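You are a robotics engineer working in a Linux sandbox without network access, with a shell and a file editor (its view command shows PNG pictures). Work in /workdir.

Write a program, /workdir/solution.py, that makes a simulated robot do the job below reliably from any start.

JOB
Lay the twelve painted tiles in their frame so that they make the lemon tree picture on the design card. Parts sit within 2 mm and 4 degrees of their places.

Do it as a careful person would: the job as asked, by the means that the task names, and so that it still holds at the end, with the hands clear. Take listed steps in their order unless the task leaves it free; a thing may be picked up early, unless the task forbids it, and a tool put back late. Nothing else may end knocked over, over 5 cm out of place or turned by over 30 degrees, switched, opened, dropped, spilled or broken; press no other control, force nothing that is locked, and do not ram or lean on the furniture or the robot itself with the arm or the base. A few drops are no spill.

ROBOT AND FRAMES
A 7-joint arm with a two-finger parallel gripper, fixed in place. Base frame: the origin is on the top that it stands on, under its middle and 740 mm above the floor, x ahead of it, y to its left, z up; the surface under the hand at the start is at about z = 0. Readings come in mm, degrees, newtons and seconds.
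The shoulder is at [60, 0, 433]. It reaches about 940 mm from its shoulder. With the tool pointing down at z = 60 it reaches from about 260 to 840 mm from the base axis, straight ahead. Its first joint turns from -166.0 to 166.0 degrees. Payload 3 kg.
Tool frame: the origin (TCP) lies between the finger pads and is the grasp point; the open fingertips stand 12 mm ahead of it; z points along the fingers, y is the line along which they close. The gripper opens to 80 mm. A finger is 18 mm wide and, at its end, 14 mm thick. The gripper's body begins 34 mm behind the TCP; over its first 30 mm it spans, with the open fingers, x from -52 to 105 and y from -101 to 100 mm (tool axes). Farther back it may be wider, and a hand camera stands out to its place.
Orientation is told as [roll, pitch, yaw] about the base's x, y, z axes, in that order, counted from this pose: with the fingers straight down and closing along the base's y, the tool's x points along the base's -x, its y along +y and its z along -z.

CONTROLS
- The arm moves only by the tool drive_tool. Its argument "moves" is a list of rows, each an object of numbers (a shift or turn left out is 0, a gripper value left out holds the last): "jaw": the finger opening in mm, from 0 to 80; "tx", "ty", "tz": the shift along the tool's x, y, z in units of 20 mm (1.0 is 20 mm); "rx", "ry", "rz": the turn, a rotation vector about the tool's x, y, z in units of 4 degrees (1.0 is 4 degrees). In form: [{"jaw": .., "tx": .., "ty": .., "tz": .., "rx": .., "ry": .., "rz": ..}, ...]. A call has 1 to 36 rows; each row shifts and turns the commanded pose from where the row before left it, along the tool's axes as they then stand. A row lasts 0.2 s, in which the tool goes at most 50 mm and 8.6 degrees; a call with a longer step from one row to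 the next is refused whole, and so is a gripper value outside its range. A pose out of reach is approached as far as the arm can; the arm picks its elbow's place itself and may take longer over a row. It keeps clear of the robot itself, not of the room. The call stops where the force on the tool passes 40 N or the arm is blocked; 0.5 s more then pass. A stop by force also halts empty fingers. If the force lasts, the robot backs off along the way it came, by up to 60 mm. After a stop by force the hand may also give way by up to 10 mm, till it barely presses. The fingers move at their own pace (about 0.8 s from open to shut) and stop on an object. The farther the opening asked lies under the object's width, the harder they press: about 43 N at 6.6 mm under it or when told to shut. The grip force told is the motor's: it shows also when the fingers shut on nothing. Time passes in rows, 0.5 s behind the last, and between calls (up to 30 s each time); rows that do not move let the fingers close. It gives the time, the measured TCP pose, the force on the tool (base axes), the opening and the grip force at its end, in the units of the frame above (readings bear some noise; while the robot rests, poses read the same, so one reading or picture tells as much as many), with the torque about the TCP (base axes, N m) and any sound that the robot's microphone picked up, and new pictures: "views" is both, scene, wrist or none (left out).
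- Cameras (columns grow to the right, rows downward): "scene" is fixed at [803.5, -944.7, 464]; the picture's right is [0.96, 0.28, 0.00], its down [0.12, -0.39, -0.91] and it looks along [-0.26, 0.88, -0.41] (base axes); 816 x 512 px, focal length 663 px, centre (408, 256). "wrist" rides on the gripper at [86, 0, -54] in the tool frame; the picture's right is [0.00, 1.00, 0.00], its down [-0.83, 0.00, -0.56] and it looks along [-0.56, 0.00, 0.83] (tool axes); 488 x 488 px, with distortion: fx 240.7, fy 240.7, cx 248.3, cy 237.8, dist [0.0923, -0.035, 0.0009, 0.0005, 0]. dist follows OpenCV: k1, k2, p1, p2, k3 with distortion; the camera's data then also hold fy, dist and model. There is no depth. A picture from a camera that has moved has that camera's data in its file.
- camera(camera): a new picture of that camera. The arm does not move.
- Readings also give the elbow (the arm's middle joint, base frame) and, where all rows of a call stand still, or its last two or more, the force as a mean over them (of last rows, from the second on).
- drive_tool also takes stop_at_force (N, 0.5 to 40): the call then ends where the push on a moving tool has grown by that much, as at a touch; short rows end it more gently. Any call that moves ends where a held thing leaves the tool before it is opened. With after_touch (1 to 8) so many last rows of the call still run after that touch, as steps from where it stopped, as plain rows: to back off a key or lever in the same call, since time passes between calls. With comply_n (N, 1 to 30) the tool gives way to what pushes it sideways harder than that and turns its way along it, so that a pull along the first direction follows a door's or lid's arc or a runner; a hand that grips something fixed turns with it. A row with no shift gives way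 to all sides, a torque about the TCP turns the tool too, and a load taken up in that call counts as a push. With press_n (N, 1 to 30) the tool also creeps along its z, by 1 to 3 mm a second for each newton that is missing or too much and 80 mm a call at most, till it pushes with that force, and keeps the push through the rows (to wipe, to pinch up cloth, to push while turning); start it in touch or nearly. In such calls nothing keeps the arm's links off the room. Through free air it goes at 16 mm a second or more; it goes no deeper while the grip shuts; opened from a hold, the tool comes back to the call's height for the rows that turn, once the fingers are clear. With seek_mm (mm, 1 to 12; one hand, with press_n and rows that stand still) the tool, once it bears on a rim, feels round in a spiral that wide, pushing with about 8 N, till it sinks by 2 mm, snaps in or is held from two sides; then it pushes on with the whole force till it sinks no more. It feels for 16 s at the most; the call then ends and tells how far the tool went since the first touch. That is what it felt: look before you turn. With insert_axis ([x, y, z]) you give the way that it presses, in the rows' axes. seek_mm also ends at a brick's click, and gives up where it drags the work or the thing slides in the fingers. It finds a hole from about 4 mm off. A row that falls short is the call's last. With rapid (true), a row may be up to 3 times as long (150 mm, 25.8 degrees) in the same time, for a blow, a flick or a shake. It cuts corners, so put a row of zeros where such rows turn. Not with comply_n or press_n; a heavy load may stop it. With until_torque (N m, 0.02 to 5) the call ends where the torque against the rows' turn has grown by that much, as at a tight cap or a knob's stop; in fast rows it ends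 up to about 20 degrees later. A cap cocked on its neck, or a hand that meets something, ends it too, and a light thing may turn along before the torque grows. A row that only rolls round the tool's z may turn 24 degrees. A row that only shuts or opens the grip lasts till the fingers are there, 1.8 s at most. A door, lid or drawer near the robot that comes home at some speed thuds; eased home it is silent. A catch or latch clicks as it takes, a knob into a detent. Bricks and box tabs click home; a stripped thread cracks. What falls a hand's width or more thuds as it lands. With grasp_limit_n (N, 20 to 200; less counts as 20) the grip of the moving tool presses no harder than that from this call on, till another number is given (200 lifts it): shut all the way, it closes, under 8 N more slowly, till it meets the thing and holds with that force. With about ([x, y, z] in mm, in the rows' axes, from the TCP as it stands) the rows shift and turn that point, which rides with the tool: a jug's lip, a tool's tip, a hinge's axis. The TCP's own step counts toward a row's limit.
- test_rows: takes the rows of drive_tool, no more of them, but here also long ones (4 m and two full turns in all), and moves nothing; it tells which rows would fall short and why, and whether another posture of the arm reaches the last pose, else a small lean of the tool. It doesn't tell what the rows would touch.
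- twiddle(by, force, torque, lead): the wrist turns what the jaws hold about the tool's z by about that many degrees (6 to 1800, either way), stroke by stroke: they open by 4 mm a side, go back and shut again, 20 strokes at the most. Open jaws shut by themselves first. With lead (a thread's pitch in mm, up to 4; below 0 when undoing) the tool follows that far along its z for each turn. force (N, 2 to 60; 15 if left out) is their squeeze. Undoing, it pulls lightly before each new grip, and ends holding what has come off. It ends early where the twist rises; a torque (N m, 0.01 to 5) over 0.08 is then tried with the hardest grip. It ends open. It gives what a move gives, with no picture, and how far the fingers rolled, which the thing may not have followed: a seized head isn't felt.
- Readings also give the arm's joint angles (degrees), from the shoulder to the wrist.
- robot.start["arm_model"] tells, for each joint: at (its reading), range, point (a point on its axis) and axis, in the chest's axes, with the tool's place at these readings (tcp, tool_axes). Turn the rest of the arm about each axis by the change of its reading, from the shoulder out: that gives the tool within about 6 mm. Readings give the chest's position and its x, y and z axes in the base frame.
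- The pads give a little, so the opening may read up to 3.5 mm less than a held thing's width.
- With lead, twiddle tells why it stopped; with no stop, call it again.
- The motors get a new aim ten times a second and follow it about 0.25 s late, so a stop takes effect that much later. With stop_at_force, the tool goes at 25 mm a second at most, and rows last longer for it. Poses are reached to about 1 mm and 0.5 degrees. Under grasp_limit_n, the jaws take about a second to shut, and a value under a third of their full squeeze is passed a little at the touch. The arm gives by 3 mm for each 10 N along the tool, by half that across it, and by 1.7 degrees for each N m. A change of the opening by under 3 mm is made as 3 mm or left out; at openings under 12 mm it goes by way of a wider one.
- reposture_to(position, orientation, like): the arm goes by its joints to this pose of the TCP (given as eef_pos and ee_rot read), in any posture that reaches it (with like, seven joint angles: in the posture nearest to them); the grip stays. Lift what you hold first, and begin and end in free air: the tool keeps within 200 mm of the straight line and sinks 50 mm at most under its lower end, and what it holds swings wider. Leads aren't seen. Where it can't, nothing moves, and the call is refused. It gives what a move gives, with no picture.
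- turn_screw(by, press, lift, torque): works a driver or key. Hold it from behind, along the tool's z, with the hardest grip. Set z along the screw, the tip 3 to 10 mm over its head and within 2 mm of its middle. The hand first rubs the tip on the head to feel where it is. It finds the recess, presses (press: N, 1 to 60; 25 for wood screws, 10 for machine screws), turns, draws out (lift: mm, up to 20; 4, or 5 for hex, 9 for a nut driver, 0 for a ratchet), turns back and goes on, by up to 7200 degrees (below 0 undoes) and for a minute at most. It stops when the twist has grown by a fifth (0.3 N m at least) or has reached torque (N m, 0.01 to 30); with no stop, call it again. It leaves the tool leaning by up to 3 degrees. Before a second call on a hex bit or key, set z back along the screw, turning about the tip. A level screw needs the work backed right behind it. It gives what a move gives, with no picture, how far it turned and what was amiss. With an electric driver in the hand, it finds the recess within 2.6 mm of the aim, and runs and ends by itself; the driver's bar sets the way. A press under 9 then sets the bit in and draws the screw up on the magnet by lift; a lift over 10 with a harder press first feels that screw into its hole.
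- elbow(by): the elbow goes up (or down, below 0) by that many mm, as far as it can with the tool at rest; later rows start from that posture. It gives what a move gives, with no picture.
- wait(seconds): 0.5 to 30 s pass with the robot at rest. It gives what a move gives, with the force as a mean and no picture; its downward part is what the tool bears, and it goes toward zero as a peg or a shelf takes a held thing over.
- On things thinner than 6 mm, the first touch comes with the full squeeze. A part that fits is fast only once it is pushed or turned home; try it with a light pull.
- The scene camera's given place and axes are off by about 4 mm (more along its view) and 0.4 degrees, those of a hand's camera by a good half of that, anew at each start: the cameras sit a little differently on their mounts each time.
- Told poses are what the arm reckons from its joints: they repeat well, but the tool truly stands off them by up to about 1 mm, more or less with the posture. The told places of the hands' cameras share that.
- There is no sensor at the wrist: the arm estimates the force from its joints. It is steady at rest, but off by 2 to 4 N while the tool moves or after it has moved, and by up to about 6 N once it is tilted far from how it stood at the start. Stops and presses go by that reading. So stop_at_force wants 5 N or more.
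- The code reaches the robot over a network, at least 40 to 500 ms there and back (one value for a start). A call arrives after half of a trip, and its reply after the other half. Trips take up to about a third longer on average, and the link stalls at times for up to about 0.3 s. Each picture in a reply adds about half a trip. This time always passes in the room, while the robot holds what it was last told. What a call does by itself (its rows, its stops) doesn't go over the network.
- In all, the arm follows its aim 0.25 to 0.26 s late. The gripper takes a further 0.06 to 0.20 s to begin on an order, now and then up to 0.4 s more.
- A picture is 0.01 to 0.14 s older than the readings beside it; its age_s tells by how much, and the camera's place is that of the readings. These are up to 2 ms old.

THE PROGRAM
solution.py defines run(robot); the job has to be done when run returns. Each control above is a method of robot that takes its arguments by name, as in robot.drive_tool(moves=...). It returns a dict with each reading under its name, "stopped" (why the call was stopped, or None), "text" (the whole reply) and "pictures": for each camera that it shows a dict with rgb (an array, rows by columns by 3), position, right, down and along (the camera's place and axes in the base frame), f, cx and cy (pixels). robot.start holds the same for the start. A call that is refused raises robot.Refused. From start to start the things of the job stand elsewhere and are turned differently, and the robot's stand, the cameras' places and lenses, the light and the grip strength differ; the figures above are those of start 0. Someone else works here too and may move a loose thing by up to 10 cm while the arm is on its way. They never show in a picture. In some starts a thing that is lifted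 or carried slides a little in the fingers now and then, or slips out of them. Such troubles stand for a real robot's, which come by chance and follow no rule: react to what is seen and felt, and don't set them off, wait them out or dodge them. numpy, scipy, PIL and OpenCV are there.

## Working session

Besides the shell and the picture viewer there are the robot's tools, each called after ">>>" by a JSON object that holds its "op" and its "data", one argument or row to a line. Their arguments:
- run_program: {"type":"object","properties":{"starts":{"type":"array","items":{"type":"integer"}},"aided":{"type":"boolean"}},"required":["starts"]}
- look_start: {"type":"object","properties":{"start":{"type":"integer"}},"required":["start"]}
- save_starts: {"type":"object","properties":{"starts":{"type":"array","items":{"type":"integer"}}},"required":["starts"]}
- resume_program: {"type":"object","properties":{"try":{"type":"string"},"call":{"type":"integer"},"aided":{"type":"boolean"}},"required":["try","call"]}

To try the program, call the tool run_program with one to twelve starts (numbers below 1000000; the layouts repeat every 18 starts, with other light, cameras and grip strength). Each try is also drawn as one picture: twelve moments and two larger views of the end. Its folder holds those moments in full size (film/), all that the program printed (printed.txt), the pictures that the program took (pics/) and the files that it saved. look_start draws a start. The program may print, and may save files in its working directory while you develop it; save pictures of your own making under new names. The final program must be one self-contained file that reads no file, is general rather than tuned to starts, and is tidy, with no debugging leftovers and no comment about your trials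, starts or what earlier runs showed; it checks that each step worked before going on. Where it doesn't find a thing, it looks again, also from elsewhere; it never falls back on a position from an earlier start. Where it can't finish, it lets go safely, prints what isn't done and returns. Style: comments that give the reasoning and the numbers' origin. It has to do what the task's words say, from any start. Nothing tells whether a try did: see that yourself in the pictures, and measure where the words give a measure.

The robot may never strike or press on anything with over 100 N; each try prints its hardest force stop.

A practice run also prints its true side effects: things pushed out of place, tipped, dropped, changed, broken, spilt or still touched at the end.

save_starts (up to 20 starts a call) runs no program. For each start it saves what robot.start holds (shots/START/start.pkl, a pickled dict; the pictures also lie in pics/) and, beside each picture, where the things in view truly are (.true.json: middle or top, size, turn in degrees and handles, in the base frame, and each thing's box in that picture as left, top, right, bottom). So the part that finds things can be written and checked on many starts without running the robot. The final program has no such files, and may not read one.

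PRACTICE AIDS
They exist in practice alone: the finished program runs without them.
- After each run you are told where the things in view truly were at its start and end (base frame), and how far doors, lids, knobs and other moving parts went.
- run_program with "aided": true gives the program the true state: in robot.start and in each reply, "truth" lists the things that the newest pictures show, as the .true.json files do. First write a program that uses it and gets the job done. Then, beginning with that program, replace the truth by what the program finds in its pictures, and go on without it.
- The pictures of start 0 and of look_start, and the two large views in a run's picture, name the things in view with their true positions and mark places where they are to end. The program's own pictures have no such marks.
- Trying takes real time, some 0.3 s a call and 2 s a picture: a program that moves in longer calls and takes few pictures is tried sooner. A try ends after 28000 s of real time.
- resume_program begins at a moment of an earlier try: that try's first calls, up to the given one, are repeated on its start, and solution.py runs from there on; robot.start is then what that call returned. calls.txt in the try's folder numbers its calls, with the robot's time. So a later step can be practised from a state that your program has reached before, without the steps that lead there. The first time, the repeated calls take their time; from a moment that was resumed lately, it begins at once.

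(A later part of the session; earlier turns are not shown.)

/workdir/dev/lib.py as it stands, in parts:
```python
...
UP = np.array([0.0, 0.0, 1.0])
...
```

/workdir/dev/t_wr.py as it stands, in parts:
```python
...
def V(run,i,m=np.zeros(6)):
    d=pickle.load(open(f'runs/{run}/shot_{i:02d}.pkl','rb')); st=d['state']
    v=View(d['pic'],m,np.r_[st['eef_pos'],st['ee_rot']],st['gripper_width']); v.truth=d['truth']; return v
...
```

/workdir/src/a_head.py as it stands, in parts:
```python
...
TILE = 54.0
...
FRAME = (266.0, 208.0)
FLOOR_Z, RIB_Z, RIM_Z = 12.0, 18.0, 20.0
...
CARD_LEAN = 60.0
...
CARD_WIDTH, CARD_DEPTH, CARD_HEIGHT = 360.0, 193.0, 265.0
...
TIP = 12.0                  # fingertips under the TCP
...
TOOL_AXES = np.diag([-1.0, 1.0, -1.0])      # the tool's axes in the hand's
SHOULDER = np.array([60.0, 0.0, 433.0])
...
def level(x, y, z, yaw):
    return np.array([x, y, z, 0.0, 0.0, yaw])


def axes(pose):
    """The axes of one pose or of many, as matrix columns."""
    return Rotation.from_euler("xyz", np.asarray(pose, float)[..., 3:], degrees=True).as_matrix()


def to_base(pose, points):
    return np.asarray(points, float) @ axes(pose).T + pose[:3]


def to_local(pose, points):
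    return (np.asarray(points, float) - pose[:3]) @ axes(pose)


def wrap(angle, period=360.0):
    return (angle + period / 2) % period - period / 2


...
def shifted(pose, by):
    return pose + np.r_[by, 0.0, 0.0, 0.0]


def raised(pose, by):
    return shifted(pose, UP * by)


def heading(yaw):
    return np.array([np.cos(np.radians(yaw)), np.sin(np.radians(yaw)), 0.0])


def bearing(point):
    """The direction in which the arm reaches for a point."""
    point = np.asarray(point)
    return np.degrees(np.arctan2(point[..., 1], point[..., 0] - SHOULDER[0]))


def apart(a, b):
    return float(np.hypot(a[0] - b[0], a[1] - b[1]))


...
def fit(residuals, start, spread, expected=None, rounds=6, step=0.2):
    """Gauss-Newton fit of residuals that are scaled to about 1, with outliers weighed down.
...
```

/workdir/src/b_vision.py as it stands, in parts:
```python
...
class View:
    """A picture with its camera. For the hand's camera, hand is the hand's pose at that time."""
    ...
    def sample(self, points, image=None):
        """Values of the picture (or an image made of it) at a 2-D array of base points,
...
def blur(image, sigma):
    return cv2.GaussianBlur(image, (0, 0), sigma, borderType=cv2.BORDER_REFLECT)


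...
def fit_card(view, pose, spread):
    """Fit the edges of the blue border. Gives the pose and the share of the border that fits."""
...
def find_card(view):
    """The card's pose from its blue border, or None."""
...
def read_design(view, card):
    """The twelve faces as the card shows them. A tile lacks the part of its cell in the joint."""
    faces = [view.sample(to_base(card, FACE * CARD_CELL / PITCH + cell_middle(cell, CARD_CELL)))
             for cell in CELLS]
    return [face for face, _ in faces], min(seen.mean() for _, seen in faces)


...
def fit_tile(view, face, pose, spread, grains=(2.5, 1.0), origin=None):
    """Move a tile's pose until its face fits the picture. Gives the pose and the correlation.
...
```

View /workdir/dev/t.png

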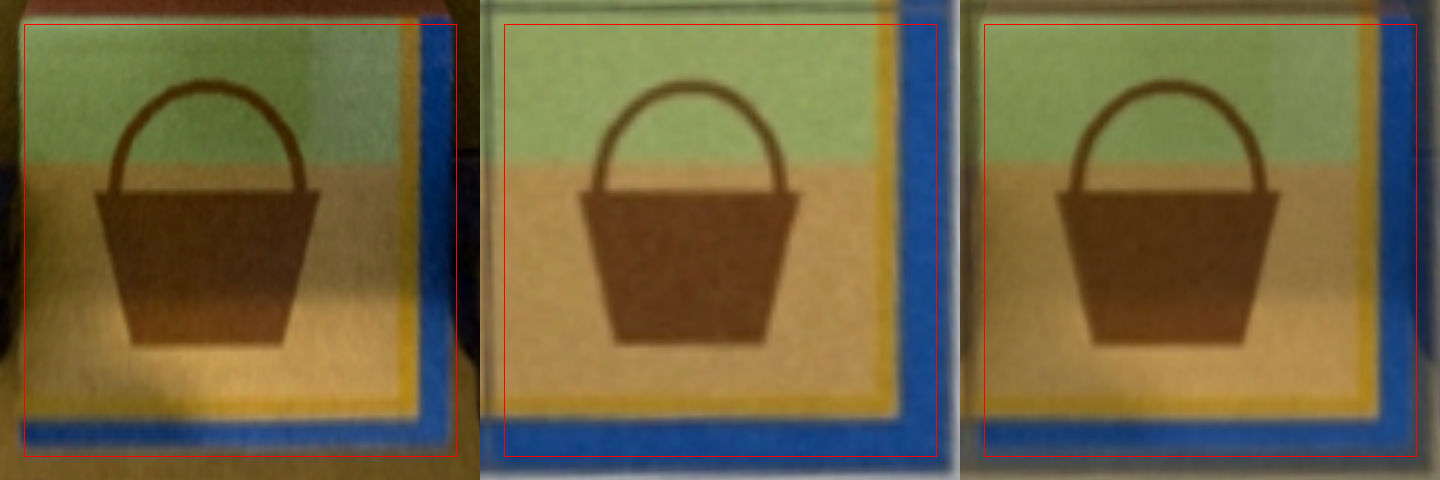

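```bash
cd /workdir; cat > dev/t_out.py <<'E'
import sys; sys.path.insert(0,'dev')
from t_wr import *
m=np.load('dev/mount0.npy')
v=V('003_start0',9,m); c=find_card(v); c,sh=fit_card(v,c,(30,30,30,3,3,10))
faces,cov=read_design(v,c)
T=json.load(open('shots/0/pics/000_scene.true.json'))['things'][1:13]
def sides(v,p):
    out=[]
    for n in ((1,0,0),(-1,0,0),(0,1,0),(0,-1,0)):
        n=np.array(n,float); t=np.cross(UP,n); off=np.linspace(-2.5,2.5,51)
        P=n*27+off[None,:,None]*n+np.linspace(-22,22,45)[:,None,None]*t
        im,s=v.sample(to_base(p,P)); g=np.linalg.norm(np.gradient(cv2.blur(im,(3,3)),axis=1),axis=2)[s.all(1)].mean(0)
        out.append(off[g.argmax()])
    return np.array(out)
for run,i,cells in (('003_start0',0,(1,4,5,6,8,9,10,11)),('004_start0',0,(9,)),('004_start0',9,(11,)),('004_start0',18,(6,)),('004_start0',1,(9,)),('004_start0',10,(11,)),('004_start0',19,(6,))):
    v=V(run,i,m)
    for cell in cells:
        p,q=fit_tile(v,faces[cell],level(*T[cell]['centre'][:2],12.1+.12*cell,T[cell]['yaw']),(10,10,0,0,0,15))
        s=sides(v,p); print(run,i,cell,round(q,2),'R L T B',s,'shift',round((s[0]-s[1])/2,2),round((s[2]-s[3])/2,2),'cam',to_local(p,v.origin).round())
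v=V('004_start0',10,m); a=cv2.resize(v.rgb[235:375,155:335],None,fx=4,fy=4,interpolation=cv2.INTER_CUBIC)
v=V('004_start0',26,m); b=cv2.resize(v.rgb[160:300,130:310],None,fx=4,fy=4,interpolation=cv2.INTER_CUBIC)
cv2.imwrite('dev/t.png',np.clip(np.hstack([a,b])*1.4,0,255)[:,:,::-1])
E
python3 dev/t_out.py
```

```text
003_start0 0 1 0.98 R L T B [ 0.4  0.   0.3 -0.6] shift 0.2 0.45 cam [117. 263. 316.]
003_start0 0 4 0.98 R L T B [ 0.1  0.   0.4 -0.6] shift 0.05 0.5 cam [ 80. 221. 315.]
003_start0 0 5 0.98 R L T B [-0.3  0.  -0.7  0.2] shift -0.15 -0.45 cam [ -94. -277.  315.]
003_start0 0 6 0.99 R L T B [ 0.  -0.4 -0.3  0.1] shift 0.2 -0.2 cam [ 112. -162.  315.]
003_start0 0 8 0.97 R L T B [ 0.2  0.1  0.6 -0.3] shift 0.05 0.45 cam [100. 206. 315.]
003_start0 0 9 0.98 R L T B [ 0.1 -0.2  0.4 -0.2] shift 0.15 0.3 cam [166. 118. 315.]
003_start0 0 10 0.98 R L T B [-0.8  0.3 -0.1 -0.2] shift -0.55 0.05 cam [-283. -151.  315.]
003_start0 0 11 0.97 R L T B [-0.6  0.4  0.4 -0.8] shift -0.5 0.6 cam [-263.   68.  314.]
004_start0 0 9 0.99 R L T B [-0.1  0.  -0.3 -0.1] shift -0.05 -0.1 cam [ -2. -84. 121.]
004_start0 9 11 0.97 R L T B [-0.5  0.2  0.4 -0.9] shift -0.35 0.65 cam [  2.  83. 119.]
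004_start0 18 6 0.98 R L T B [-0.6  0.2  0.1 -0.1] shift -0.4 0.1 cam [-83.   2. 121.]
004_start0 1 9 0.97 R L T B [-0.2  0.3 -0.2  0.1] shift -0.25 -0.15 cam [ -2. -85.  61.]
004_start0 10 11 0.96 R L T B [-0.6  0.3  0.9 -1. ] shift -0.45 0.95 cam [ 2. 84. 62.]
004_start0 19 6 0.96 R L T B [-0.7  1.   0.2  0. ] shift -0.85 0.1 cam [-84.   2.  62.][ WARN:0@1.888] global loadsave.cpp:1063 imwrite_ Unsupported depth image for selected encoder is fallbacked to CV_8U.
```

View /workdir/dev/t.png

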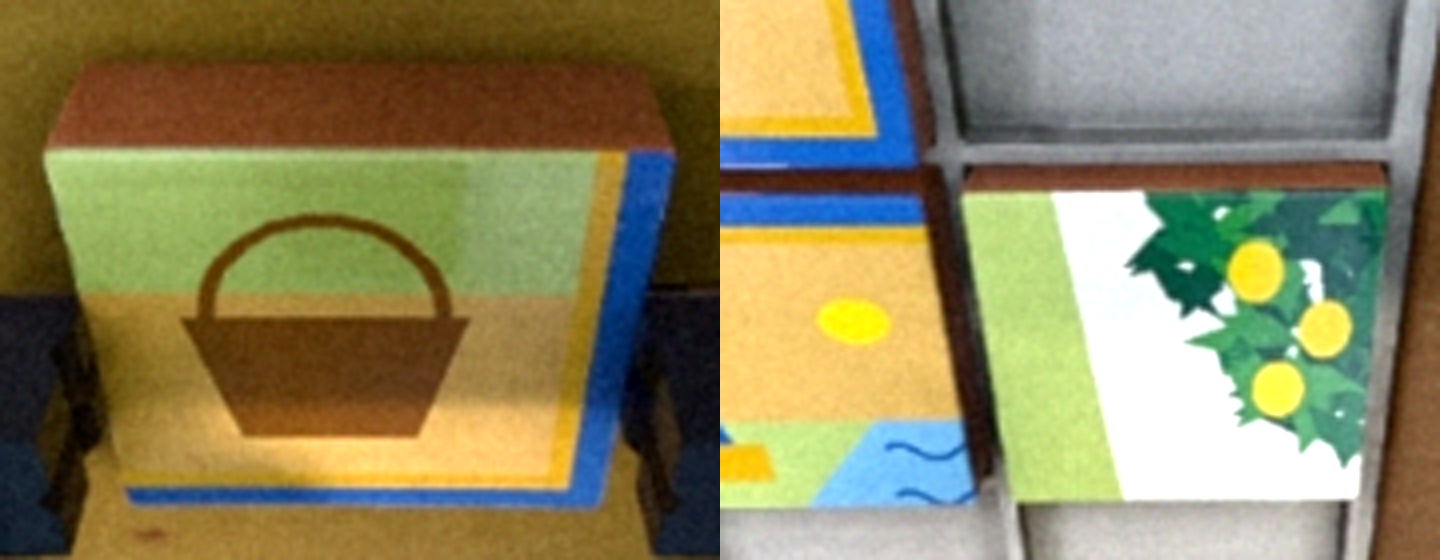

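```bash
cd /workdir; cat > src/c_arm.py <<'E'
# ---------------------------------------------------------------------------------------------
# Reach and room
# ---------------------------------------------------------------------------------------------

# From the arm's model: shoulder to elbow, elbow to wrist, and the wrist's place relative to the
# TCP. The forearm's joint axis lies 12 degrees off the line from the elbow to the wrist.
UPPER_ARM, FOREARM, FOREARM_KINK = 326.6, 392.8, 12.1
WRIST_BACK, WRIST_ASIDE = 207.0, 88.0


def unit(vectors):
    return vectors / np.linalg.norm(vectors, axis=-1, keepdims=True)


def arm_shape(poses):
    """Wrist, elbow and slack of the arm in its plain elbow-up posture, for many hand poses.

    The slack is how far (mm or degrees) the tightest limit is away, below 0 out of reach.
    """
    frames = axes(poses)
    back = frames[:, :, 2]
    span = poses[:, :3] - SHOULDER
    outward = unit(span - (span * back).sum(1, keepdims=True) * back)
    wrist = poses[:, :3] + WRIST_BACK * back - WRIST_ASIDE * outward
    stretch = np.linalg.norm(wrist - SHOULDER, axis=1)
    line = unit(wrist - SHOULDER)
    above = unit(UP - line[:, 2:] * line)
    part = np.minimum((stretch ** 2 + UPPER_ARM ** 2 - FOREARM ** 2) / (2 * stretch), UPPER_ARM)
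    elbow = SHOULDER + part[:, None] * line + np.sqrt(UPPER_ARM ** 2 - part ** 2)[:, None] * above
    forearm = wrist - elbow
    joint6 = np.degrees(np.arctan2((forearm * outward).sum(1), -(forearm * back).sum(1))) - FOREARM_KINK
    joint7 = np.degrees(np.arctan2((outward * frames[:, :, 1]).sum(1), (outward * frames[:, :, 0]).sum(1)))
    nominal = bearing(poses) - poses[:, 5]      # yaw counts whole turns, as joint 7 does
    joint7 = nominal + wrap(joint7 - nominal)
    # The joints' ranges, less a reserve: the arm bends its elbow sideways as it sees fit.
    slack = np.min([708.0 - stretch, stretch - 222.0, joint6 + 26.0, joint7 + 198.0, 108.0 - joint7,
                    155.0 - np.abs(bearing(poses))], 0)
    return wrist, elbow, slack


def shell(low, high, spacing):
    """Points all over the surface of a box."""
    lines = [np.linspace(a, b, int(np.ceil((b - a) / spacing)) + 1) for a, b in zip(low, high)]
    points = np.array(list(itertools.product(*lines)))
    return points[np.any(np.isclose(points, low) | np.isclose(points, high), 1)]


# The hand behind the fingers, from the robot's description and from side views of it.
HAND = np.concatenate([
    shell((-24, -101, 34), (24, 101, 62), 24),          # body, which widens towards the wrist
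    shell((-32, -104, 62), (32, 104, 100), 32),
    shell((-38, -110, 100), (38, 110, 142), 42),        # grip buttons and cable
    shell((30, -18, 40), (52, 18, 82), 22),             # box on the side away from the camera
    shell((-116, -15, 62), (-78, 15, 90), 30),          # camera
    shell((-105, -15, 47), (-84, 15, 62), 30),
    shell((-78, -6, 74), (-32, 6, 100), 26),            # its bracket
])


def finger_points(jaw):
    half = jaw / 2
    finger = np.r_[shell((-9, half, -TIP), (9, half + 14, 10), 11), shell((-11, half, 22), (11, half + 27, 34), 27)]
    return np.r_[finger, finger * (1, -1, 1)]


class Solid:
    """A convex obstacle: the points with normals . p <= limits in the axes of its pose."""

    def __init__(self, pose, low, high, cuts=()):
        normals = np.r_[np.eye(3), -np.eye(3), np.reshape([normal for normal, _ in cuts], (-1, 3))]
        self.normals = normals @ axes(pose).T
        self.limits = np.r_[high, np.negative(low), [limit for _, limit in cuts]] + self.normals @ pose[:3]
        self.middle = to_base(pose, np.add(low, high) / 2)
        self.radius = np.linalg.norm(np.subtract(high, low)) / 2

    def distance(self, points):
        """Never more than the true distance of the points, and below 0 inside."""
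        return (points @ self.normals.T - self.limits).max(-1)


def card_solid(card):
    # Seen from the side, card and prop make a wedge. The picture's middle lies 72 mm behind its
    # front edge. 8 mm all round allow for the error of the card's pose.
    facing = (0.0, -np.sin(np.radians(CARD_LEAN)), np.cos(np.radians(CARD_LEAN)))
    return Solid(level(*card[:3], card[5]), (-CARD_WIDTH / 2 - 8, -80.0, -card[2] - 50),
                 (CARD_WIDTH / 2 + 8, CARD_DEPTH - 60.0, CARD_HEIGHT + 8 - card[2]), [(facing, 8.0)])


def tile_solid(tile):
    half = TILE / 2 + 2.5
    return Solid(tile, (-half, -half, -50.0), (half, half, 1.0))


def frame_solid(frame, top):
    x, y = np.divide(FRAME, 2) + 2.0
    return Solid(level(*frame[:3], frame[5]), (-x, -y, -50.0), (x, y, top + 1.0 - RIB_Z))


# The robot's own stand, triangulated from the scene camera, with 4 mm added: a plate that juts
# out over the table, the drum under it, and the arm's foot on it.
ORIGIN = np.zeros(6)
PLATE = Solid(ORIGIN, (-204.0, -133.0, 66.0), (144.0, 224.0, 106.0))
STAND = [PLATE,
         Solid(ORIGIN, (-125, -125, -50), (125, 125, 70), [(heading(a), 125.0) for a in range(45, 360, 90)]),
         Solid(level(*SHOULDER, 0.0), (-150, -80, -340), (72, 80, 60),
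               [(heading(a), 76.0) for a in (-60, -30, 30, 60)])]


def clearance(poses, points, solids):
    """For each hand pose, the least distance of the hand's points and the arm from the solids."""
    frames = axes(poses)
    hand = poses[:, None, :3] + points @ frames.transpose(0, 2, 1)
    wrist, elbow, _ = arm_shape(poses)
    # Balls along the last links and the forearm, whose shell bulges to one side near the wrist.
    balls = np.stack([poses[:, :3] + back * frames[:, :, 2] for back in (145.0, 190.0, 235.0)]
                     + [wrist + share * (elbow - wrist) for share in (0.0, 0.2, 0.4, 0.6, 0.8)], 1)
    least = hand[..., 2].min(1)     # the table
    for solid in solids:
        # The arm keeps its links clear of the stand by itself; elsewhere allow for its elbow swing.
        radii = [48, 52, 52, 52, 52, 52, 52, 52] if solid in STAND else [48, 55, 55, 85, 105, 105, 90, 90]
        least = np.minimum(least, (solid.distance(balls) - radii).min(1))
        near = np.linalg.norm(poses[:, :3] - solid.middle, axis=1) < solid.radius + 230.0
        if near.any():
            least[near] = np.minimum(least[near], solid.distance(hand[near]).min(1))
    return least


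def between(start, goal, stride, swing):
    """Poses from just after start to goal, at most stride mm and swing degrees apart."""
    turn = np.linalg.norm(goal[3:] - start[3:])
    count = max(1, int(np.ceil(max(np.linalg.norm(goal[:3] - start[:3]) / stride, turn / swing))))
    return start + np.linspace(0.0, 1.0, count + 1)[1:, None] * (goal - start)


def effort(start, goal):
    """A move's length, with a degree of turn counted as the 2 mm that it moves the hand's ends."""
    return float(np.hypot(np.linalg.norm(goal[:3] - start[:3]), 2.0 * np.linalg.norm(goal[3:] - start[3:])))


def find_route(start, goal, points, solids):
    """Waypoints from start to goal that keep within reach and off the solids, or None.

    A route is straight, or else it first draws away and last comes in without turning.
    """
    ends = np.array([start, goal])
    end_room, end_slack = clearance(ends, points, solids), arm_shape(ends)[2]
    checked = {}

    def passable(a, b, wanted):
        key = (a.tobytes(), b.tobytes())
        if key not in checked:
            poses = between(a, b, 15.0, 6.0)
            # Near an end that is tight in itself, ask only that the way gets no tighter.
            away = np.array([[effort(pose, end) for end in ends] for pose in poses])
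            slack = arm_shape(poses)[2] - np.minimum(0.0, (end_slack - 3.0 + 0.05 * away).min(1))
            checked[key] = slack.min() >= 0 and (clearance(poses, points, solids),
                                                 (end_room - 1.0 + 0.1 * away).min(1))
        return checked[key] and np.all(checked[key][0] >= np.minimum(wanted, checked[key][1]))

    def stops(pose):
        aside = [np.zeros(3)] + [far * heading(a) for far in (70.0, 170.0) for a in range(0, 360, 45)]
        heights = {max(pose[2], z) for z in (0.0, min(max(start[2], goal[2]), 150.0), CARD_HEIGHT + 75.0)}
        return [shifted(pose, step + UP * (z - pose[2])) for z in sorted(heights) for step in aside]

    def cost(route):
        # Height counts double: what slips from the fingers should not fall far.
        return sum(effort(a, b) + abs(a[2] - b[2]) for a, b in zip([start] + route, route))

    routes = sorted(([a, b, goal] for a in stops(start) for b in stops(goal)), key=lambda r: round(cost(r)))
    for wanted in (14.0, 3.0):
        for a, b, _ in [[start, goal, goal]] + routes:
            if passable(start, a, wanted) and passable(b, goal, wanted) and passable(a, b, wanted):
                return [b for a, b in zip([start, a, b], [a, b, goal]) if effort(a, b) > 0] or [goal]
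    return None


# ---------------------------------------------------------------------------------------------
# The robot
# ---------------------------------------------------------------------------------------------

class Arm:
    """Moves by absolute poses, on a robot that takes only steps from its commanded pose."""

    def __init__(self, robot):
        self.robot = robot
        self.mount = np.zeros(6)
        self.pose = np.zeros(6)
        self.take(robot.start)
        self.pose[5] += 360.0 * np.round((bearing(self.pose) - self.joints[6] - self.pose[5]) / 360.0)
        self.aim = self.pose.copy()

    def take(self, reply):
        roll, pitch, yaw = reply["ee_rot"]
        self.pose = np.array([*reply["eef_pos"], roll, pitch, self.pose[5] + wrap(yaw - self.pose[5])])
        self.joints = reply["joint angles"]
        self.jaw = reply["gripper_width"]

    def rows(self, poses):
        rows = []
        for a, b in zip([self.aim, *poses], poses):
            tool = axes(a) @ TOOL_AXES
            shift = tool.T @ (b[:3] - a[:3]) / 20.0
            turn = Rotation.from_matrix(tool.T @ axes(b) @ TOOL_AXES).as_rotvec(degrees=True) / 4.0
            rows.append(dict(zip(("tx", "ty", "tz", "rx", "ry", "rz"), map(float, (*shift, *turn)))))
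        return rows

    def drive(self, poses, jaw=None, **options):
        """Go through the poses, one row each. Tells whether the hand got to the last one."""
        for first in range(0, len(poses), 36):
            part = poses[first:first + 36]
            rows = self.rows(part)
            if jaw is not None:
                rows[0]["jaw"] = float(jaw)
            reply = self.robot.drive_tool(moves=rows, **options)
            self.pose = part[-1]    # so that the yaw is read with the right number of whole turns
            self.take(reply)
            error = self.pose - part[-1]
            if reply["stopped"] or np.abs(error).max() > 4.0:
                self.aim = self.pose.copy()
                return False
            # The hand lands about 0.3 mm from the commanded pose, at random, so a reading tells
            # only part of where that is. After a long move, the reading is the better guess.
            self.aim = part[-1] + error * (0.35 if effort(self.aim, part[-1]) < 60.0 else 0.7)
        return True

    def move(self, waypoints, stride=40.0, jaw=None, **options):
        """Go along straight pieces, each with a gentle start and end."""
        poses = []
        for a, b in zip([self.aim, *waypoints], waypoints):
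            piece = between(a, b, stride, 8.0 * min(1.0, stride / 30.0 + 0.2))
            if len(piece) > 2:
                first, last = piece[0] - a, piece[-1] - piece[-2]
                piece = np.r_[[a + 0.35 * first], piece[:-1], [b - 0.35 * last], [b]]
            poses.extend(piece)
        return self.drive(poses, jaw, **options)

    def feel(self, goal, force=6.0):
        """Go slowly to goal and stop at a touch. Tells whether there was one."""
        return not self.drive(between(self.aim, goal, 2.5, 2.0), stop_at_force=force)

    def set_jaw(self, opening):
        self.take(self.robot.drive_tool(moves=[{"jaw": float(opening)}]))

    def can_follow(self, waypoints):
        """Whether the robot itself finds the way within its reach and clear of its own body."""
        poses = np.concatenate([between(a, b, 400.0, 25.0) for a, b in zip([self.aim, *waypoints], waypoints)])
        return len(poses) > 36 or "fall short" not in self.robot.test_rows(moves=self.rows(poses))["text"]

    def look(self):
        picture = self.robot.camera(camera="wrist")["pictures"]["wrist"]
        return View(picture, self.mount, self.pose.copy(), self.jaw)

    def look_over(self):
        return View(self.robot.camera(camera="scene")["pictures"]["scene"])


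E
cat src/a_head.py src/b_vision.py src/c_arm.py > dev/lib.py; cp dev/lib.py solution.py; cat >> solution.py <<'E'
def run(robot):
    np.set_printoptions(precision=1,suppress=True,linewidth=160)
    a=Arm(robot)
    def say(t): print(t,a.pose,'q',a.joints,'slack',arm_shape(a.pose[None])[2])
    def truth(c):
        r=robot.camera(camera='wrist'); print([(t['centre'],t['yaw'],t['tilt']) for t in r['truth'] if apart(t['centre'],c)<130])
    c=np.array([809,-359.,0]); b=bearing(c); e=heading(b)
    a.move([level(*(c-250*e)[:2],150,b)],jaw=0); say('a')
    a.move([level(*(c-200*e)[:2],120,b+180)]); say('b')
    for tilt in (20,30,40):
        for back in (0,10,20):
            g=np.r_[(c-back*e)[:2],22,0,tilt,b+180]
            r=robot.test_rows(moves=a.rows(between(a.aim,g,100,20))); print(tilt,back,arm_shape(g[None])[2],r['text'][:170])
    print({k:v for k,v in r.items() if k!='truth'})
    def slide(c,e,pitch,yaw,off,dist,press):
        h=np.r_[0,0,0,0,pitch,yaw]; tip=to_base(h,(9*np.sign(pitch),0,-TIP))
        g=shifted(h,c+off*e+UP*12.5-tip)
        a.move([shifted(g,60*e+UP*45)]); say('pre')
        a.move([raised(g,10)]); say('over'); truth(c)
        t=a.feel(raised(g,-6)); say(f'touch {t} {a.pose[2]-g[2]:.1f}')
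        p=raised(a.pose,-press); a.drive([p]); print(robot.wait(seconds=.5)['ft_force'])
        a.move([shifted(p,dist*e)],stride=10); say('slid'); print(robot.wait(seconds=.5)['ft_force']); truth(c)
        a.move([raised(a.aim,50)])
    slide(c,-e,35,b+180,12,90,2)
    c=np.array([839,-259.,0]); b=bearing(c); e=heading(b)
    slide(c,-e,35,b+180,12,60,1)
    a.move([level(450,-100,120,120)])
    c=np.array([260,-29.,0])
    slide(c,heading(10),-15,172,8,60,2)
    a.move([level(450,-100,120,0)])
    c=np.array([291,140.,0])
    slide(c,heading(50),0,30,5,60,2)
    for x,y in ((330,0),(450,220),(450,-320),(720,-120),(300,-250)):
        for yaw in (0,150):
            a.move([level(x,y,60,bearing([x,y])+yaw*(x!=720))]); a.move([raised(a.aim,-42)]); a.feel(raised(a.aim,-10)); say('table'); a.move([raised(a.aim,60)])
E
```

```text
(no output)
```

>>> {"op": "run_program", "data": {
  "starts": [0],
  "aided": true
}}

```text
start 0: the program ran to its end; ended at 155 s after 93 calls; force stops 2, the hardest at 112 N; side effects: none; picture: runs/006_start0/film.png
truly, at the start (base frame, mm): tile frame middle [534.0, -112.0, 10.0], turned 46.0 degrees; painted tile middle [809.0, -359.0, 6.0], turned 31.0 degrees; painted tile middle [260.0, -29.0, 6.0], turned -82.0 degrees; painted tile middle [839.0, -259.0, 6.0], turned 136.0 degrees; painted tile middle [536.0, 153.0, 6.0], turned -55.0 degrees; painted tile middle [584.0, -339.0, 6.0], turned 32.0 degrees; painted tile middle [671.0, -369.0, 6.0], turned -134.0 degrees; painted tile middle [339.0, -91.0, 6.0], turned 50.0 degrees; painted tile middle [291.0, 140.0, 6.0], turned 22.0 degrees; painted tile middle [739.0, -212.0, 7.0], turned 89.0 degrees; painted tile middle [386.0, 29.0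, 7.0], turned -78.0 degrees; painted tile middle [500.0, -427.0, 7.0], turned -124.0 degrees; painted tile middle [412.0, 132.0, 7.0], turned 131.0 degrees; design card middle [763.0, 46.0, 133.0], turned -41.0 degrees
truly, at the end (base frame, mm): tile frame middle [534.0, -112.0, 10.0], turned 46.0 degrees; painted tile middle [728.0, -321.0, 6.0], turned 31.0 degrees; painted tile middle [316.0, -23.0, 6.0], turned -82.0 degrees; painted tile middle [782.0, -241.0, 6.0], turned 136.0 degrees; painted tile middle [536.0, 153.0, 6.0], turned -55.0 degrees; painted tile middle [584.0, -339.0, 6.0], turned 32.0 degrees; painted tile middle [671.0, -369.0, 6.0], turned -134.0 degrees; painted tile middle [339.0, -91.0, 6.0], turned 50.0 degrees; painted tile middle [329.0, 185.0, 6.0], turned 22.0 degrees; painted tile middle [729.0, -203.0, 7.0], turned 85.0 degrees; painted tile middle [386.0, 29.0, 7.0], turned -78.0 degrees; painted tile middle [500.0, -427.0, 7.0], turned -124.0 degrees; painted tile middle [412.0, 132.0, 7.0], turned 131.0 degrees
slid [ 772.2 -236.9   27.1   -0.4   35.3  161.4] q [-20.7, 71.6, -5.4, 79.3, -47.2, -9.2, -133.2] slack [15.1]
[1.3, -2.6, 6.1]
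[([728.0, -321.0, 6.0], 31.0, 0), ([783.0, -241.0, 6.0], 136.0, 0), ([729.0, -203.0, 7.0], 86.0, 0)]
pre [320.2 -16.9  72.3  -0.3 -15.1 172.2] q [-31.4, 26.7, 13.4, 160.9, -47.2, 11.7, -143.2] slack [20.8]
over [262.3 -27.6  36.3   0.2 -15.2 172. ] q [-6.3, 37.1, -14.9, 162.0, -62.3, -6.6, -130.1] slack [18.1]
[([260.0, -29.0, 6.0], -82.0, 0), ([339.0, -91.0, 6.0], 50.0, 0)]
touch True -0.1 [262.4 -26.8  26.3   0.3 -15.3 172. ] q [-3.3, 40.1, -16.6, 160.6, -61.8, -8.9, -129.2] slack [16.8]
[-1.2, 0.1, 8.0]
slid [321.6 -17.3  26.2   0.1 -15.1 171.9] q [-20.7, 37.2, 2.6, 154.6, -55.0, 5.4, -134.9] slack [21.2]
[-0.1, -1.2, 6.7]
[([319.0, -19.0, 6.0], -82.0, 0), ([339.0, -91.0, 6.0], 50.0, 0)]
pre [331.3 189.6  69.1  -0.3  -0.1  30.3] q [32.3, 30.0, 10.1, 158.5, 33.4, -9.8, -22.3] slack [16.2]
over [293.9 144.2  34.9   0.2   0.2  29.9] q [18.7, 40.4, 16.6, 163.0, 26.1, -24.2, -22.5] slack [3.1]
[([291.0, 140.0, 6.0], 22.0, 0), ([412.0, 132.0, 7.0], 131.0, 0)]
touch True 0.6 [294.5 144.1  25.1   0.2   0.2  29.9] q [18.7, 42.9, 16.1, 161.7, 25.5, -25.4, -22.6] slack [2.]
[-0.7, -0.6, 8.3]
slid [333.5 189.5  24.9   0.    0.   29.8] q [27.9, 40.6, 12.3, 153.7, 30.6, -15.8, -22.2] slack [11.]
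[-0.9, -0.9, 9.7]
[([330.0, 185.0, 6.0], 22.0, 0), ([412.0, 132.0, 7.0], 131.0, 0)]
table [330.4  -0.1  24.4   0.    0.4   0.2] q [-9.4, 42.5, 12.1, 162.7, 19.4, -25.4, -18.2] slack [1.4]
table [330.5   0.2  24.5  -0.2  -0.1 150. ] q [15.5, 44.3, -19.3, 161.7, -30.2, -27.6, -121.2] slack [0.7]
table [450.6 219.6  12.3   0.2   0.2  29.2] q [35.3, 44.2, -0.7, 134.7, 28.6, 1.4, -23.0] slack [26.2]
table [450.  219.6  11.9   0.1   0.  179.6] q [20.3, 44.6, 1.9, 133.6, -39.1, 2.4, -118.9] slack [25.9]
table [ 449.3 -319.9   12.2   -0.1   -0.2  -39.3] q [-26.1, 47.7, -7.7, 124.3, 34.9, 9.7, -26.4] slack [32.8]
table [ 450.2 -319.8   11.9    0.2   -0.1  110.2] q [-48.4, 47.2, 4.9, 124.9, -24.9, 8.9, -130.6] slack [33.5]
table [ 719.9 -119.4   18.1    0.6   -0.1  -10.2] q [-1.3, 61.8, -9.6, 88.0, 17.4, 31.6, -10.6] slack [56.4]
table [ 720.6 -120.3   16.5   -0.3    0.3  -10.2] q [-0.9, 62.3, -10.0, 87.3, 16.2, 32.2, -9.3] slack [57.1]
table [ 299.7 -250.2   12.     0.    -0.1  -46. ] q [-51.3, 43.0, 10.2, 150.5, 28.3, -14.8, -25.3] slack [11.5]
table [ 299.9 -250.8   12.2   -0.1    0.1  103.5] q [-38.8, 43.8, -14.5, 148.8, -41.1, -15.4, -112.9] slack [11.6]
```

```bash
cd /workdir; head -46 runs/006_start0/printed.txt | cut -c1-200
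```

```text
a [ 583.3 -251.6  149.8    0.2    0.2  -25.5] q [-14.4, 32.9, -10.6, 119.2, 12.3, 29.1, -8.6] slack [54.5]
b [ 629.1 -272.2  119.6    0.1    0.3  154.2] q [-48.3, 45.6, 23.1, 105.5, -29.6, 34.6, -161.0] slack [18.3]
20 0 [-12.6] every row is in reach
20 10 [-3.2] every row is in reach
20 20 [6.2] every row is in reach
30 0 [1.1] every row is in reach
30 10 [10.3] every row is in reach
30 20 [18.] every row is in reach
40 0 [6.2] every row is in reach
40 10 [15.2] every row is in reach
40 20 [18.] every row is in reach
{'stopped': None, 'text': 'every row is in reach', 'every row is in reach': '', 'pictures': {}}
pre [ 744.4 -327.8   72.5    0.1   34.7  154.6] q [-30.0, 64.9, -1.2, 84.6, -42.1, -5.6, -141.6] slack [17.8]
over [ 798.9 -354.7   38.6    0.1   35.1  154.3] q [-35.4, 81.6, 10.9, 58.5, -40.0, 6.8, -153.1] slack [18.3]
[([809.0, -359.0, 6.0], 31.0, 0), ([839.0, -259.0, 6.0], 136.0, 0)]
touch True -0.7 [ 799.5 -354.3   26.8    0.1   35.2  154.3] q [-35.3, 84.1, 11.3, 55.6, -39.7, 7.1, -153.9] slack [16.5]
[0.6, -1.1, 4.5]
slid [ 718.7 -315.8   27.2    0.    35.5  154.3] q [-22.2, 69.6, -12.1, 85.9, -41.1, -14.7, -133.9] slack [11.5]
[1.4, -2.7, 6.2]
[([730.0, -321.0, 6.0], 31.0, 0), ([839.0, -259.0, 6.0], 136.0, 0)]
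pre [ 770.5 -234.9   71.8    0.    34.8  161.6] q [-21.4, 63.9, -3.8, 86.5, -46.9, -7.4, -135.2] slack [16.6]
over [ 827.5 -256.1   37.4    0.    34.6  161.5] q [-29.4, 79.7, 11.3, 62.1, -44.8, 5.9, -148.9] slack [18.1]
[([728.0, -321.0, 6.0], 31.0, 0), ([839.0, -259.0, 6.0], 136.0, 0), ([739.0, -212.0, 7.0], 89.0, 0)]
touch True -0.4 [ 829.3 -255.3   27.1   -0.4   35.   161.3] q [-29.3, 82.1, 11.6, 59.5, -44.5, 5.6, -149.5] slack [17.9]
[-0.8, 0.1, 5.5]
slid [ 772.2 -236.9   27.1   -0.4   35.3  161.4] q [-20.7, 71.6, -5.4, 79.3, -47.2, -9.2, -133.2] slack [15.1]
[1.3, -2.6, 6.1]
[([728.0, -321.0, 6.0], 31.0, 0), ([783.0, -241.0, 6.0], 136.0, 0), ([729.0, -203.0, 7.0], 86.0, 0)]
pre [320.2 -16.9  72.3  -0.3 -15.1 172.2] q [-31.4, 26.7, 13.4, 160.9, -47.2, 11.7, -143.2] slack [20.8]
over [262.3 -27.6  36.3   0.2 -15.2 172. ] q [-6.3, 37.1, -14.9, 162.0, -62.3, -6.6, -130.1] slack [18.1]
[([260.0, -29.0, 6.0], -82.0, 0), ([339.0, -91.0, 6.0], 50.0, 0)]
touch True -0.1 [262.4 -26.8  26.3   0.3 -15.3 172. ] q [-3.3, 40.1, -16.6, 160.6, -61.8, -8.9, -129.2] slack [16.8]
[-1.2, 0.1, 8.0]
slid [321.6 -17.3  26.2   0.1 -15.1 171.9] q [-20.7, 37.2, 2.6, 154.6, -55.0, 5.4, -134.9] slack [21.2]
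[-0.1, -1.2, 6.7]
[([319.0, -19.0, 6.0], -82.0, 0), ([339.0, -91.0, 6.0], 50.0, 0)]
pre [331.3 189.6  69.1  -0.3  -0.1  30.3] q [32.3, 30.0, 10.1, 158.5, 33.4, -9.8, -22.3] slack [16.2]
over [293.9 144.2  34.9   0.2   0.2  29.9] q [18.7, 40.4, 16.6, 163.0, 26.1, -24.2, -22.5] slack [3.1]
[([291.0, 140.0, 6.0], 22.0, 0), ([412.0, 132.0, 7.0], 131.0, 0)]
touch True 0.6 [294.5 144.1  25.1   0.2   0.2  29.9] q [18.7, 42.9, 16.1, 161.7, 25.5, -25.4, -22.6] slack [2.]
[-0.7, -0.6, 8.3]
slid [333.5 189.5  24.9   0.    0.   29.8] q [27.9, 40.6, 12.3, 153.7, 30.6, -15.8, -22.2] slack [11.]
[-0.9, -0.9, 9.7]
[([330.0, 185.0, 6.0], 22.0, 0), ([412.0, 132.0, 7.0], 131.0, 0)]
table [330.4  -0.1  24.4   0.    0.4   0.2] q [-9.4, 42.5, 12.1, 162.7, 19.4, -25.4, -18.2] slack [1.4]
table [330.5   0.2  24.5  -0.2  -0.1 150. ] q [15.5, 44.3, -19.3, 161.7, -30.2, -27.6, -121.2] slack [0.7]
```

```bash
cd /workdir && ls -la . src dev runs && cat src/a_head.py
```

```text
.:
total 72
drwxr-xr-x  8 agent agent  4096 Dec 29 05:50 .
drwxr-xr-x 22 root  root   4096 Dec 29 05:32 ..
drwxr-xr-x  2 agent agent  4096 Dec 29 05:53 dev
drwxr-xr-x  2 agent agent  4096 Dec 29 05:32 pics
drwxr-xr-x  7 agent agent  4096 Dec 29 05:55 runs
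drwxr-xr-x 20 agent agent  4096 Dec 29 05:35 shots
-rw-r--r--  1 agent agent 37434 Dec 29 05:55 solution.py
drwxr-xr-x  2 agent agent  4096 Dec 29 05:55 src
drwxr-xr-x  3 agent agent  4096 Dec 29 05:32 start0

dev:
total 13908
drwxr-xr-x 2 agent agent    4096 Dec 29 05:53 .
drwxr-xr-x 8 agent agent    4096 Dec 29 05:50 ..
-rw-r--r-- 1 agent agent    1860 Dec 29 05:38 base.py
-rw-r--r-- 1 agent agent    2881 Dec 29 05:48 geo.py
-rw-r--r-- 1 agent agent    1291 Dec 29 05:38 lay.py
-rw-r--r-- 1 agent agent   35480 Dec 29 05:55 lib.py
-rw-r--r-- 1 agent agent    1737 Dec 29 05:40 meas.py
-rw-r--r-- 1 agent agent     176 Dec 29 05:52 mount0.npy
-rw-r--r-- 1 agent agent 3816948 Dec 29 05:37 ov0.png
-rw-r--r-- 1 agent agent 4066657 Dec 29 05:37 ov1.png
-rw-r--r-- 1 agent agent 4042936 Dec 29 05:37 ov2.png
-rw-r--r-- 1 agent agent    1002 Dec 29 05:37 overview.py
-rw-r--r-- 1 agent agent     573 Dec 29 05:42 sheet.py
-rw-r--r-- 1 agent agent  883814 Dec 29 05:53 t.png
-rw-r--r-- 1 agent agent 1325205 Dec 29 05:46 t2.png
-rw-r--r-- 1 agent agent     893 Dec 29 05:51 t_col.py
-rw-r--r-- 1 agent agent    1445 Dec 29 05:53 t_out.py
-rw-r--r-- 1 agent agent     903 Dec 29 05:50 t_scene.py
-rw-r--r-- 1 agent agent    2213 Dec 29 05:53 t_tile.py
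-rw-r--r-- 1 agent agent    2330 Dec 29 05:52 t_wr.py
-rw-r--r-- 1 agent agent    1034 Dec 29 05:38 tri.py

runs:
total 28
drwxr-xr-x 7 agent agent 4096 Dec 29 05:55 .
drwxr-xr-x 8 agent agent 4096 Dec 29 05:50 ..
drwxr-xr-x 3 agent agent 4096 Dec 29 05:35 002_start1
drwxr-xr-x 4 agent agent 4096 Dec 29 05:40 003_start0
drwxr-xr-x 4 agent agent 4096 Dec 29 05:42 004_start0
drwxr-xr-x 4 agent agent 4096 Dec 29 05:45 005_start0
drwxr-xr-x 4 agent agent 4096 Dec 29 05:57 006_start0

src:
total 52
drwxr-xr-x 2 agent agent  4096 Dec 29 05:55 .
drwxr-xr-x 8 agent agent  4096 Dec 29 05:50 ..
-rw-r--r-- 1 agent agent  5659 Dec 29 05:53 a_head.py
-rw-r--r-- 1 agent agent 17193 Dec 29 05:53 b_vision.py
-rw-r--r-- 1 agent agent 12628 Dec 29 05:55 c_arm.py
"""Lay twelve painted tiles in their frame as the design card shows them.

The picture is read off the card with the hand camera and cut into twelve cells. The cells
tell which tile is which and which way up it lies. A tile is taken by the top few millimetres
of its sides, so that it is already in its pocket when the fingertips come level with its
neighbours. One picture over the pocket measures both the held tile and the frame, so the
camera's and the arm's errors cancel. Each tile is looked at again once it is let go.

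Lengths are in mm, angles in degrees. A pose is [x, y, z, roll, pitch, yaw] in the base frame.
The hand's own axes have z up when the fingers point down; its camera is then on the -x side.
"""
import itertools

import cv2
import numpy as np
from scipy.spatial.transform import Rotation

# Tiles, measured in hand camera pictures. Their pose is that of the middle of the painted face.
TILE = 54.0
TILE_THICK = 12.7           # they differ a little, from 12.0 to 13.4

# The frame. Its pose is that of the middle of the lattice's top. The widths come from
# hand camera pictures, the heights from touching floor, ribs and rim with a fingertip.
COLUMNS, ROWS = 4, 3
PITCH = 58.0
POCKET = 55.5               # so a tile has 0.75 mm of play to each side
LINING = (238.0, 180.0)     # the grey lattice, out to the wooden rim
FRAME = (266.0, 208.0)
FLOOR_Z, RIB_Z, RIM_Z = 12.0, 18.0, 20.0
SEATED_Z = FLOOR_Z + TILE_THICK
CELLS = range(COLUMNS * ROWS)   # numbered row by row from the picture's top left

# The card, measured in hand camera pictures. Its pose is that of the middle of its picture.
CARD_LEAN = 60.0
CARD_MIDDLE_Z = 126.5
CARD_CELL = 82.8
CARD_BORDER = 9.4           # width of the picture's blue border
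CARD_WIDTH, CARD_DEPTH, CARD_HEIGHT = 360.0, 193.0, 265.0

# The hand, from the robot's description.
TIP = 12.0                  # fingertips under the TCP
CAMERA = np.array([-86.0, 0.0, 54.0])
CAMERA_LEAN = 34.0          # with the hand pitched by this the camera looks straight down
TOOL_AXES = np.diag([-1.0, 1.0, -1.0])      # the tool's axes in the hand's
SHOULDER = np.array([60.0, 0.0, 433.0])
UP = np.array([0.0, 0.0, 1.0])


# ---------------------------------------------------------------------------------------------
# Poses and fitting
# ---------------------------------------------------------------------------------------------

def level(x, y, z, yaw):
    return np.array([x, y, z, 0.0, 0.0, yaw])


def axes(pose):
    """The axes of one pose or of many, as matrix columns."""
    return Rotation.from_euler("xyz", np.asarray(pose, float)[..., 3:], degrees=True).as_matrix()


def to_base(pose, points):
    return np.asarray(points, float) @ axes(pose).T + pose[:3]


def to_local(pose, points):
    return (np.asarray(points, float) - pose[:3]) @ axes(pose)


def wrap(angle, period=360.0):
    return (angle + period / 2) % period - period / 2


def pose_of(position, matrix, yaw_near=0.0):
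    roll, pitch, yaw = Rotation.from_matrix(matrix).as_euler("xyz", degrees=True)
    return np.array([*position, roll, pitch, yaw_near + wrap(yaw - yaw_near)])


def compose(outer, inner):
    """The base pose of something whose pose is given in the axes of outer."""
    return pose_of(to_base(outer, inner[:3]), axes(outer) @ axes(inner), outer[5] + inner[5])


def relative(outer, pose):
    """A base pose told in the axes of outer."""
    return pose_of(to_local(outer, pose[:3]), axes(outer).T @ axes(pose), pose[5] - outer[5])


def shifted(pose, by):
    return pose + np.r_[by, 0.0, 0.0, 0.0]


def raised(pose, by):
    return shifted(pose, UP * by)


def heading(yaw):
    return np.array([np.cos(np.radians(yaw)), np.sin(np.radians(yaw)), 0.0])


def bearing(point):
    """The direction in which the arm reaches for a point."""
    point = np.asarray(point)
    return np.degrees(np.arctan2(point[..., 1], point[..., 0] - SHOULDER[0]))


def apart(a, b):
    return float(np.hypot(a[0] - b[0], a[1] - b[1]))


def slope(pose):
    return float(np.degrees(np.arccos(np.clip(axes(pose)[2, 2], -1.0, 1.0))))


def corners(low, high):
    return np.array(list(itertools.product(*zip(low, high))), float)


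def grid(width, height, step):
    """Points of a centred rectangle in the xy plane, laid out like the pixels of a picture."""
    nx, ny = round(width / step), round(height / step)
    x, y = np.meshgrid((np.arange(nx) - (nx - 1) / 2) * step, ((ny - 1) / 2 - np.arange(ny)) * step)
    return np.stack([x, y, np.zeros_like(x)], -1)


def cell_middle(cell, pitch=PITCH):
    row, column = divmod(cell, COLUMNS)
    return np.array([column - (COLUMNS - 1) / 2, (ROWS - 1) / 2 - row, 0.0]) * pitch


def fit(residuals, start, spread, expected=None, rounds=6, step=0.2):
    """Gauss-Newton fit of residuals that are scaled to about 1, with outliers weighed down.

    Each parameter is drawn to its expected value as if that were known within its spread;
    a spread of 0 holds it where it is.
    """
    x = np.array(start, float)
    expected = x.copy() if expected is None else np.asarray(expected, float)
    spread = np.asarray(spread, float)
    free = np.flatnonzero(spread)
    pull = 1.0 / spread[free] ** 2
    for _ in range(rounds):
        error = residuals(x)
        slopes = np.stack([residuals(x + step * np.eye(len(x))[i]) - error for i in free], 1) / step
        weighed = slopes / (1.0 + (error[:, None] / 2.0) ** 2)
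        change = np.linalg.solve(weighed.T @ slopes + np.diag(pull),
                                 -weighed.T @ error - pull * (x - expected)[free])
        x[free] += change
        if np.abs(change).max() < 0.02:
            break
    return x
```

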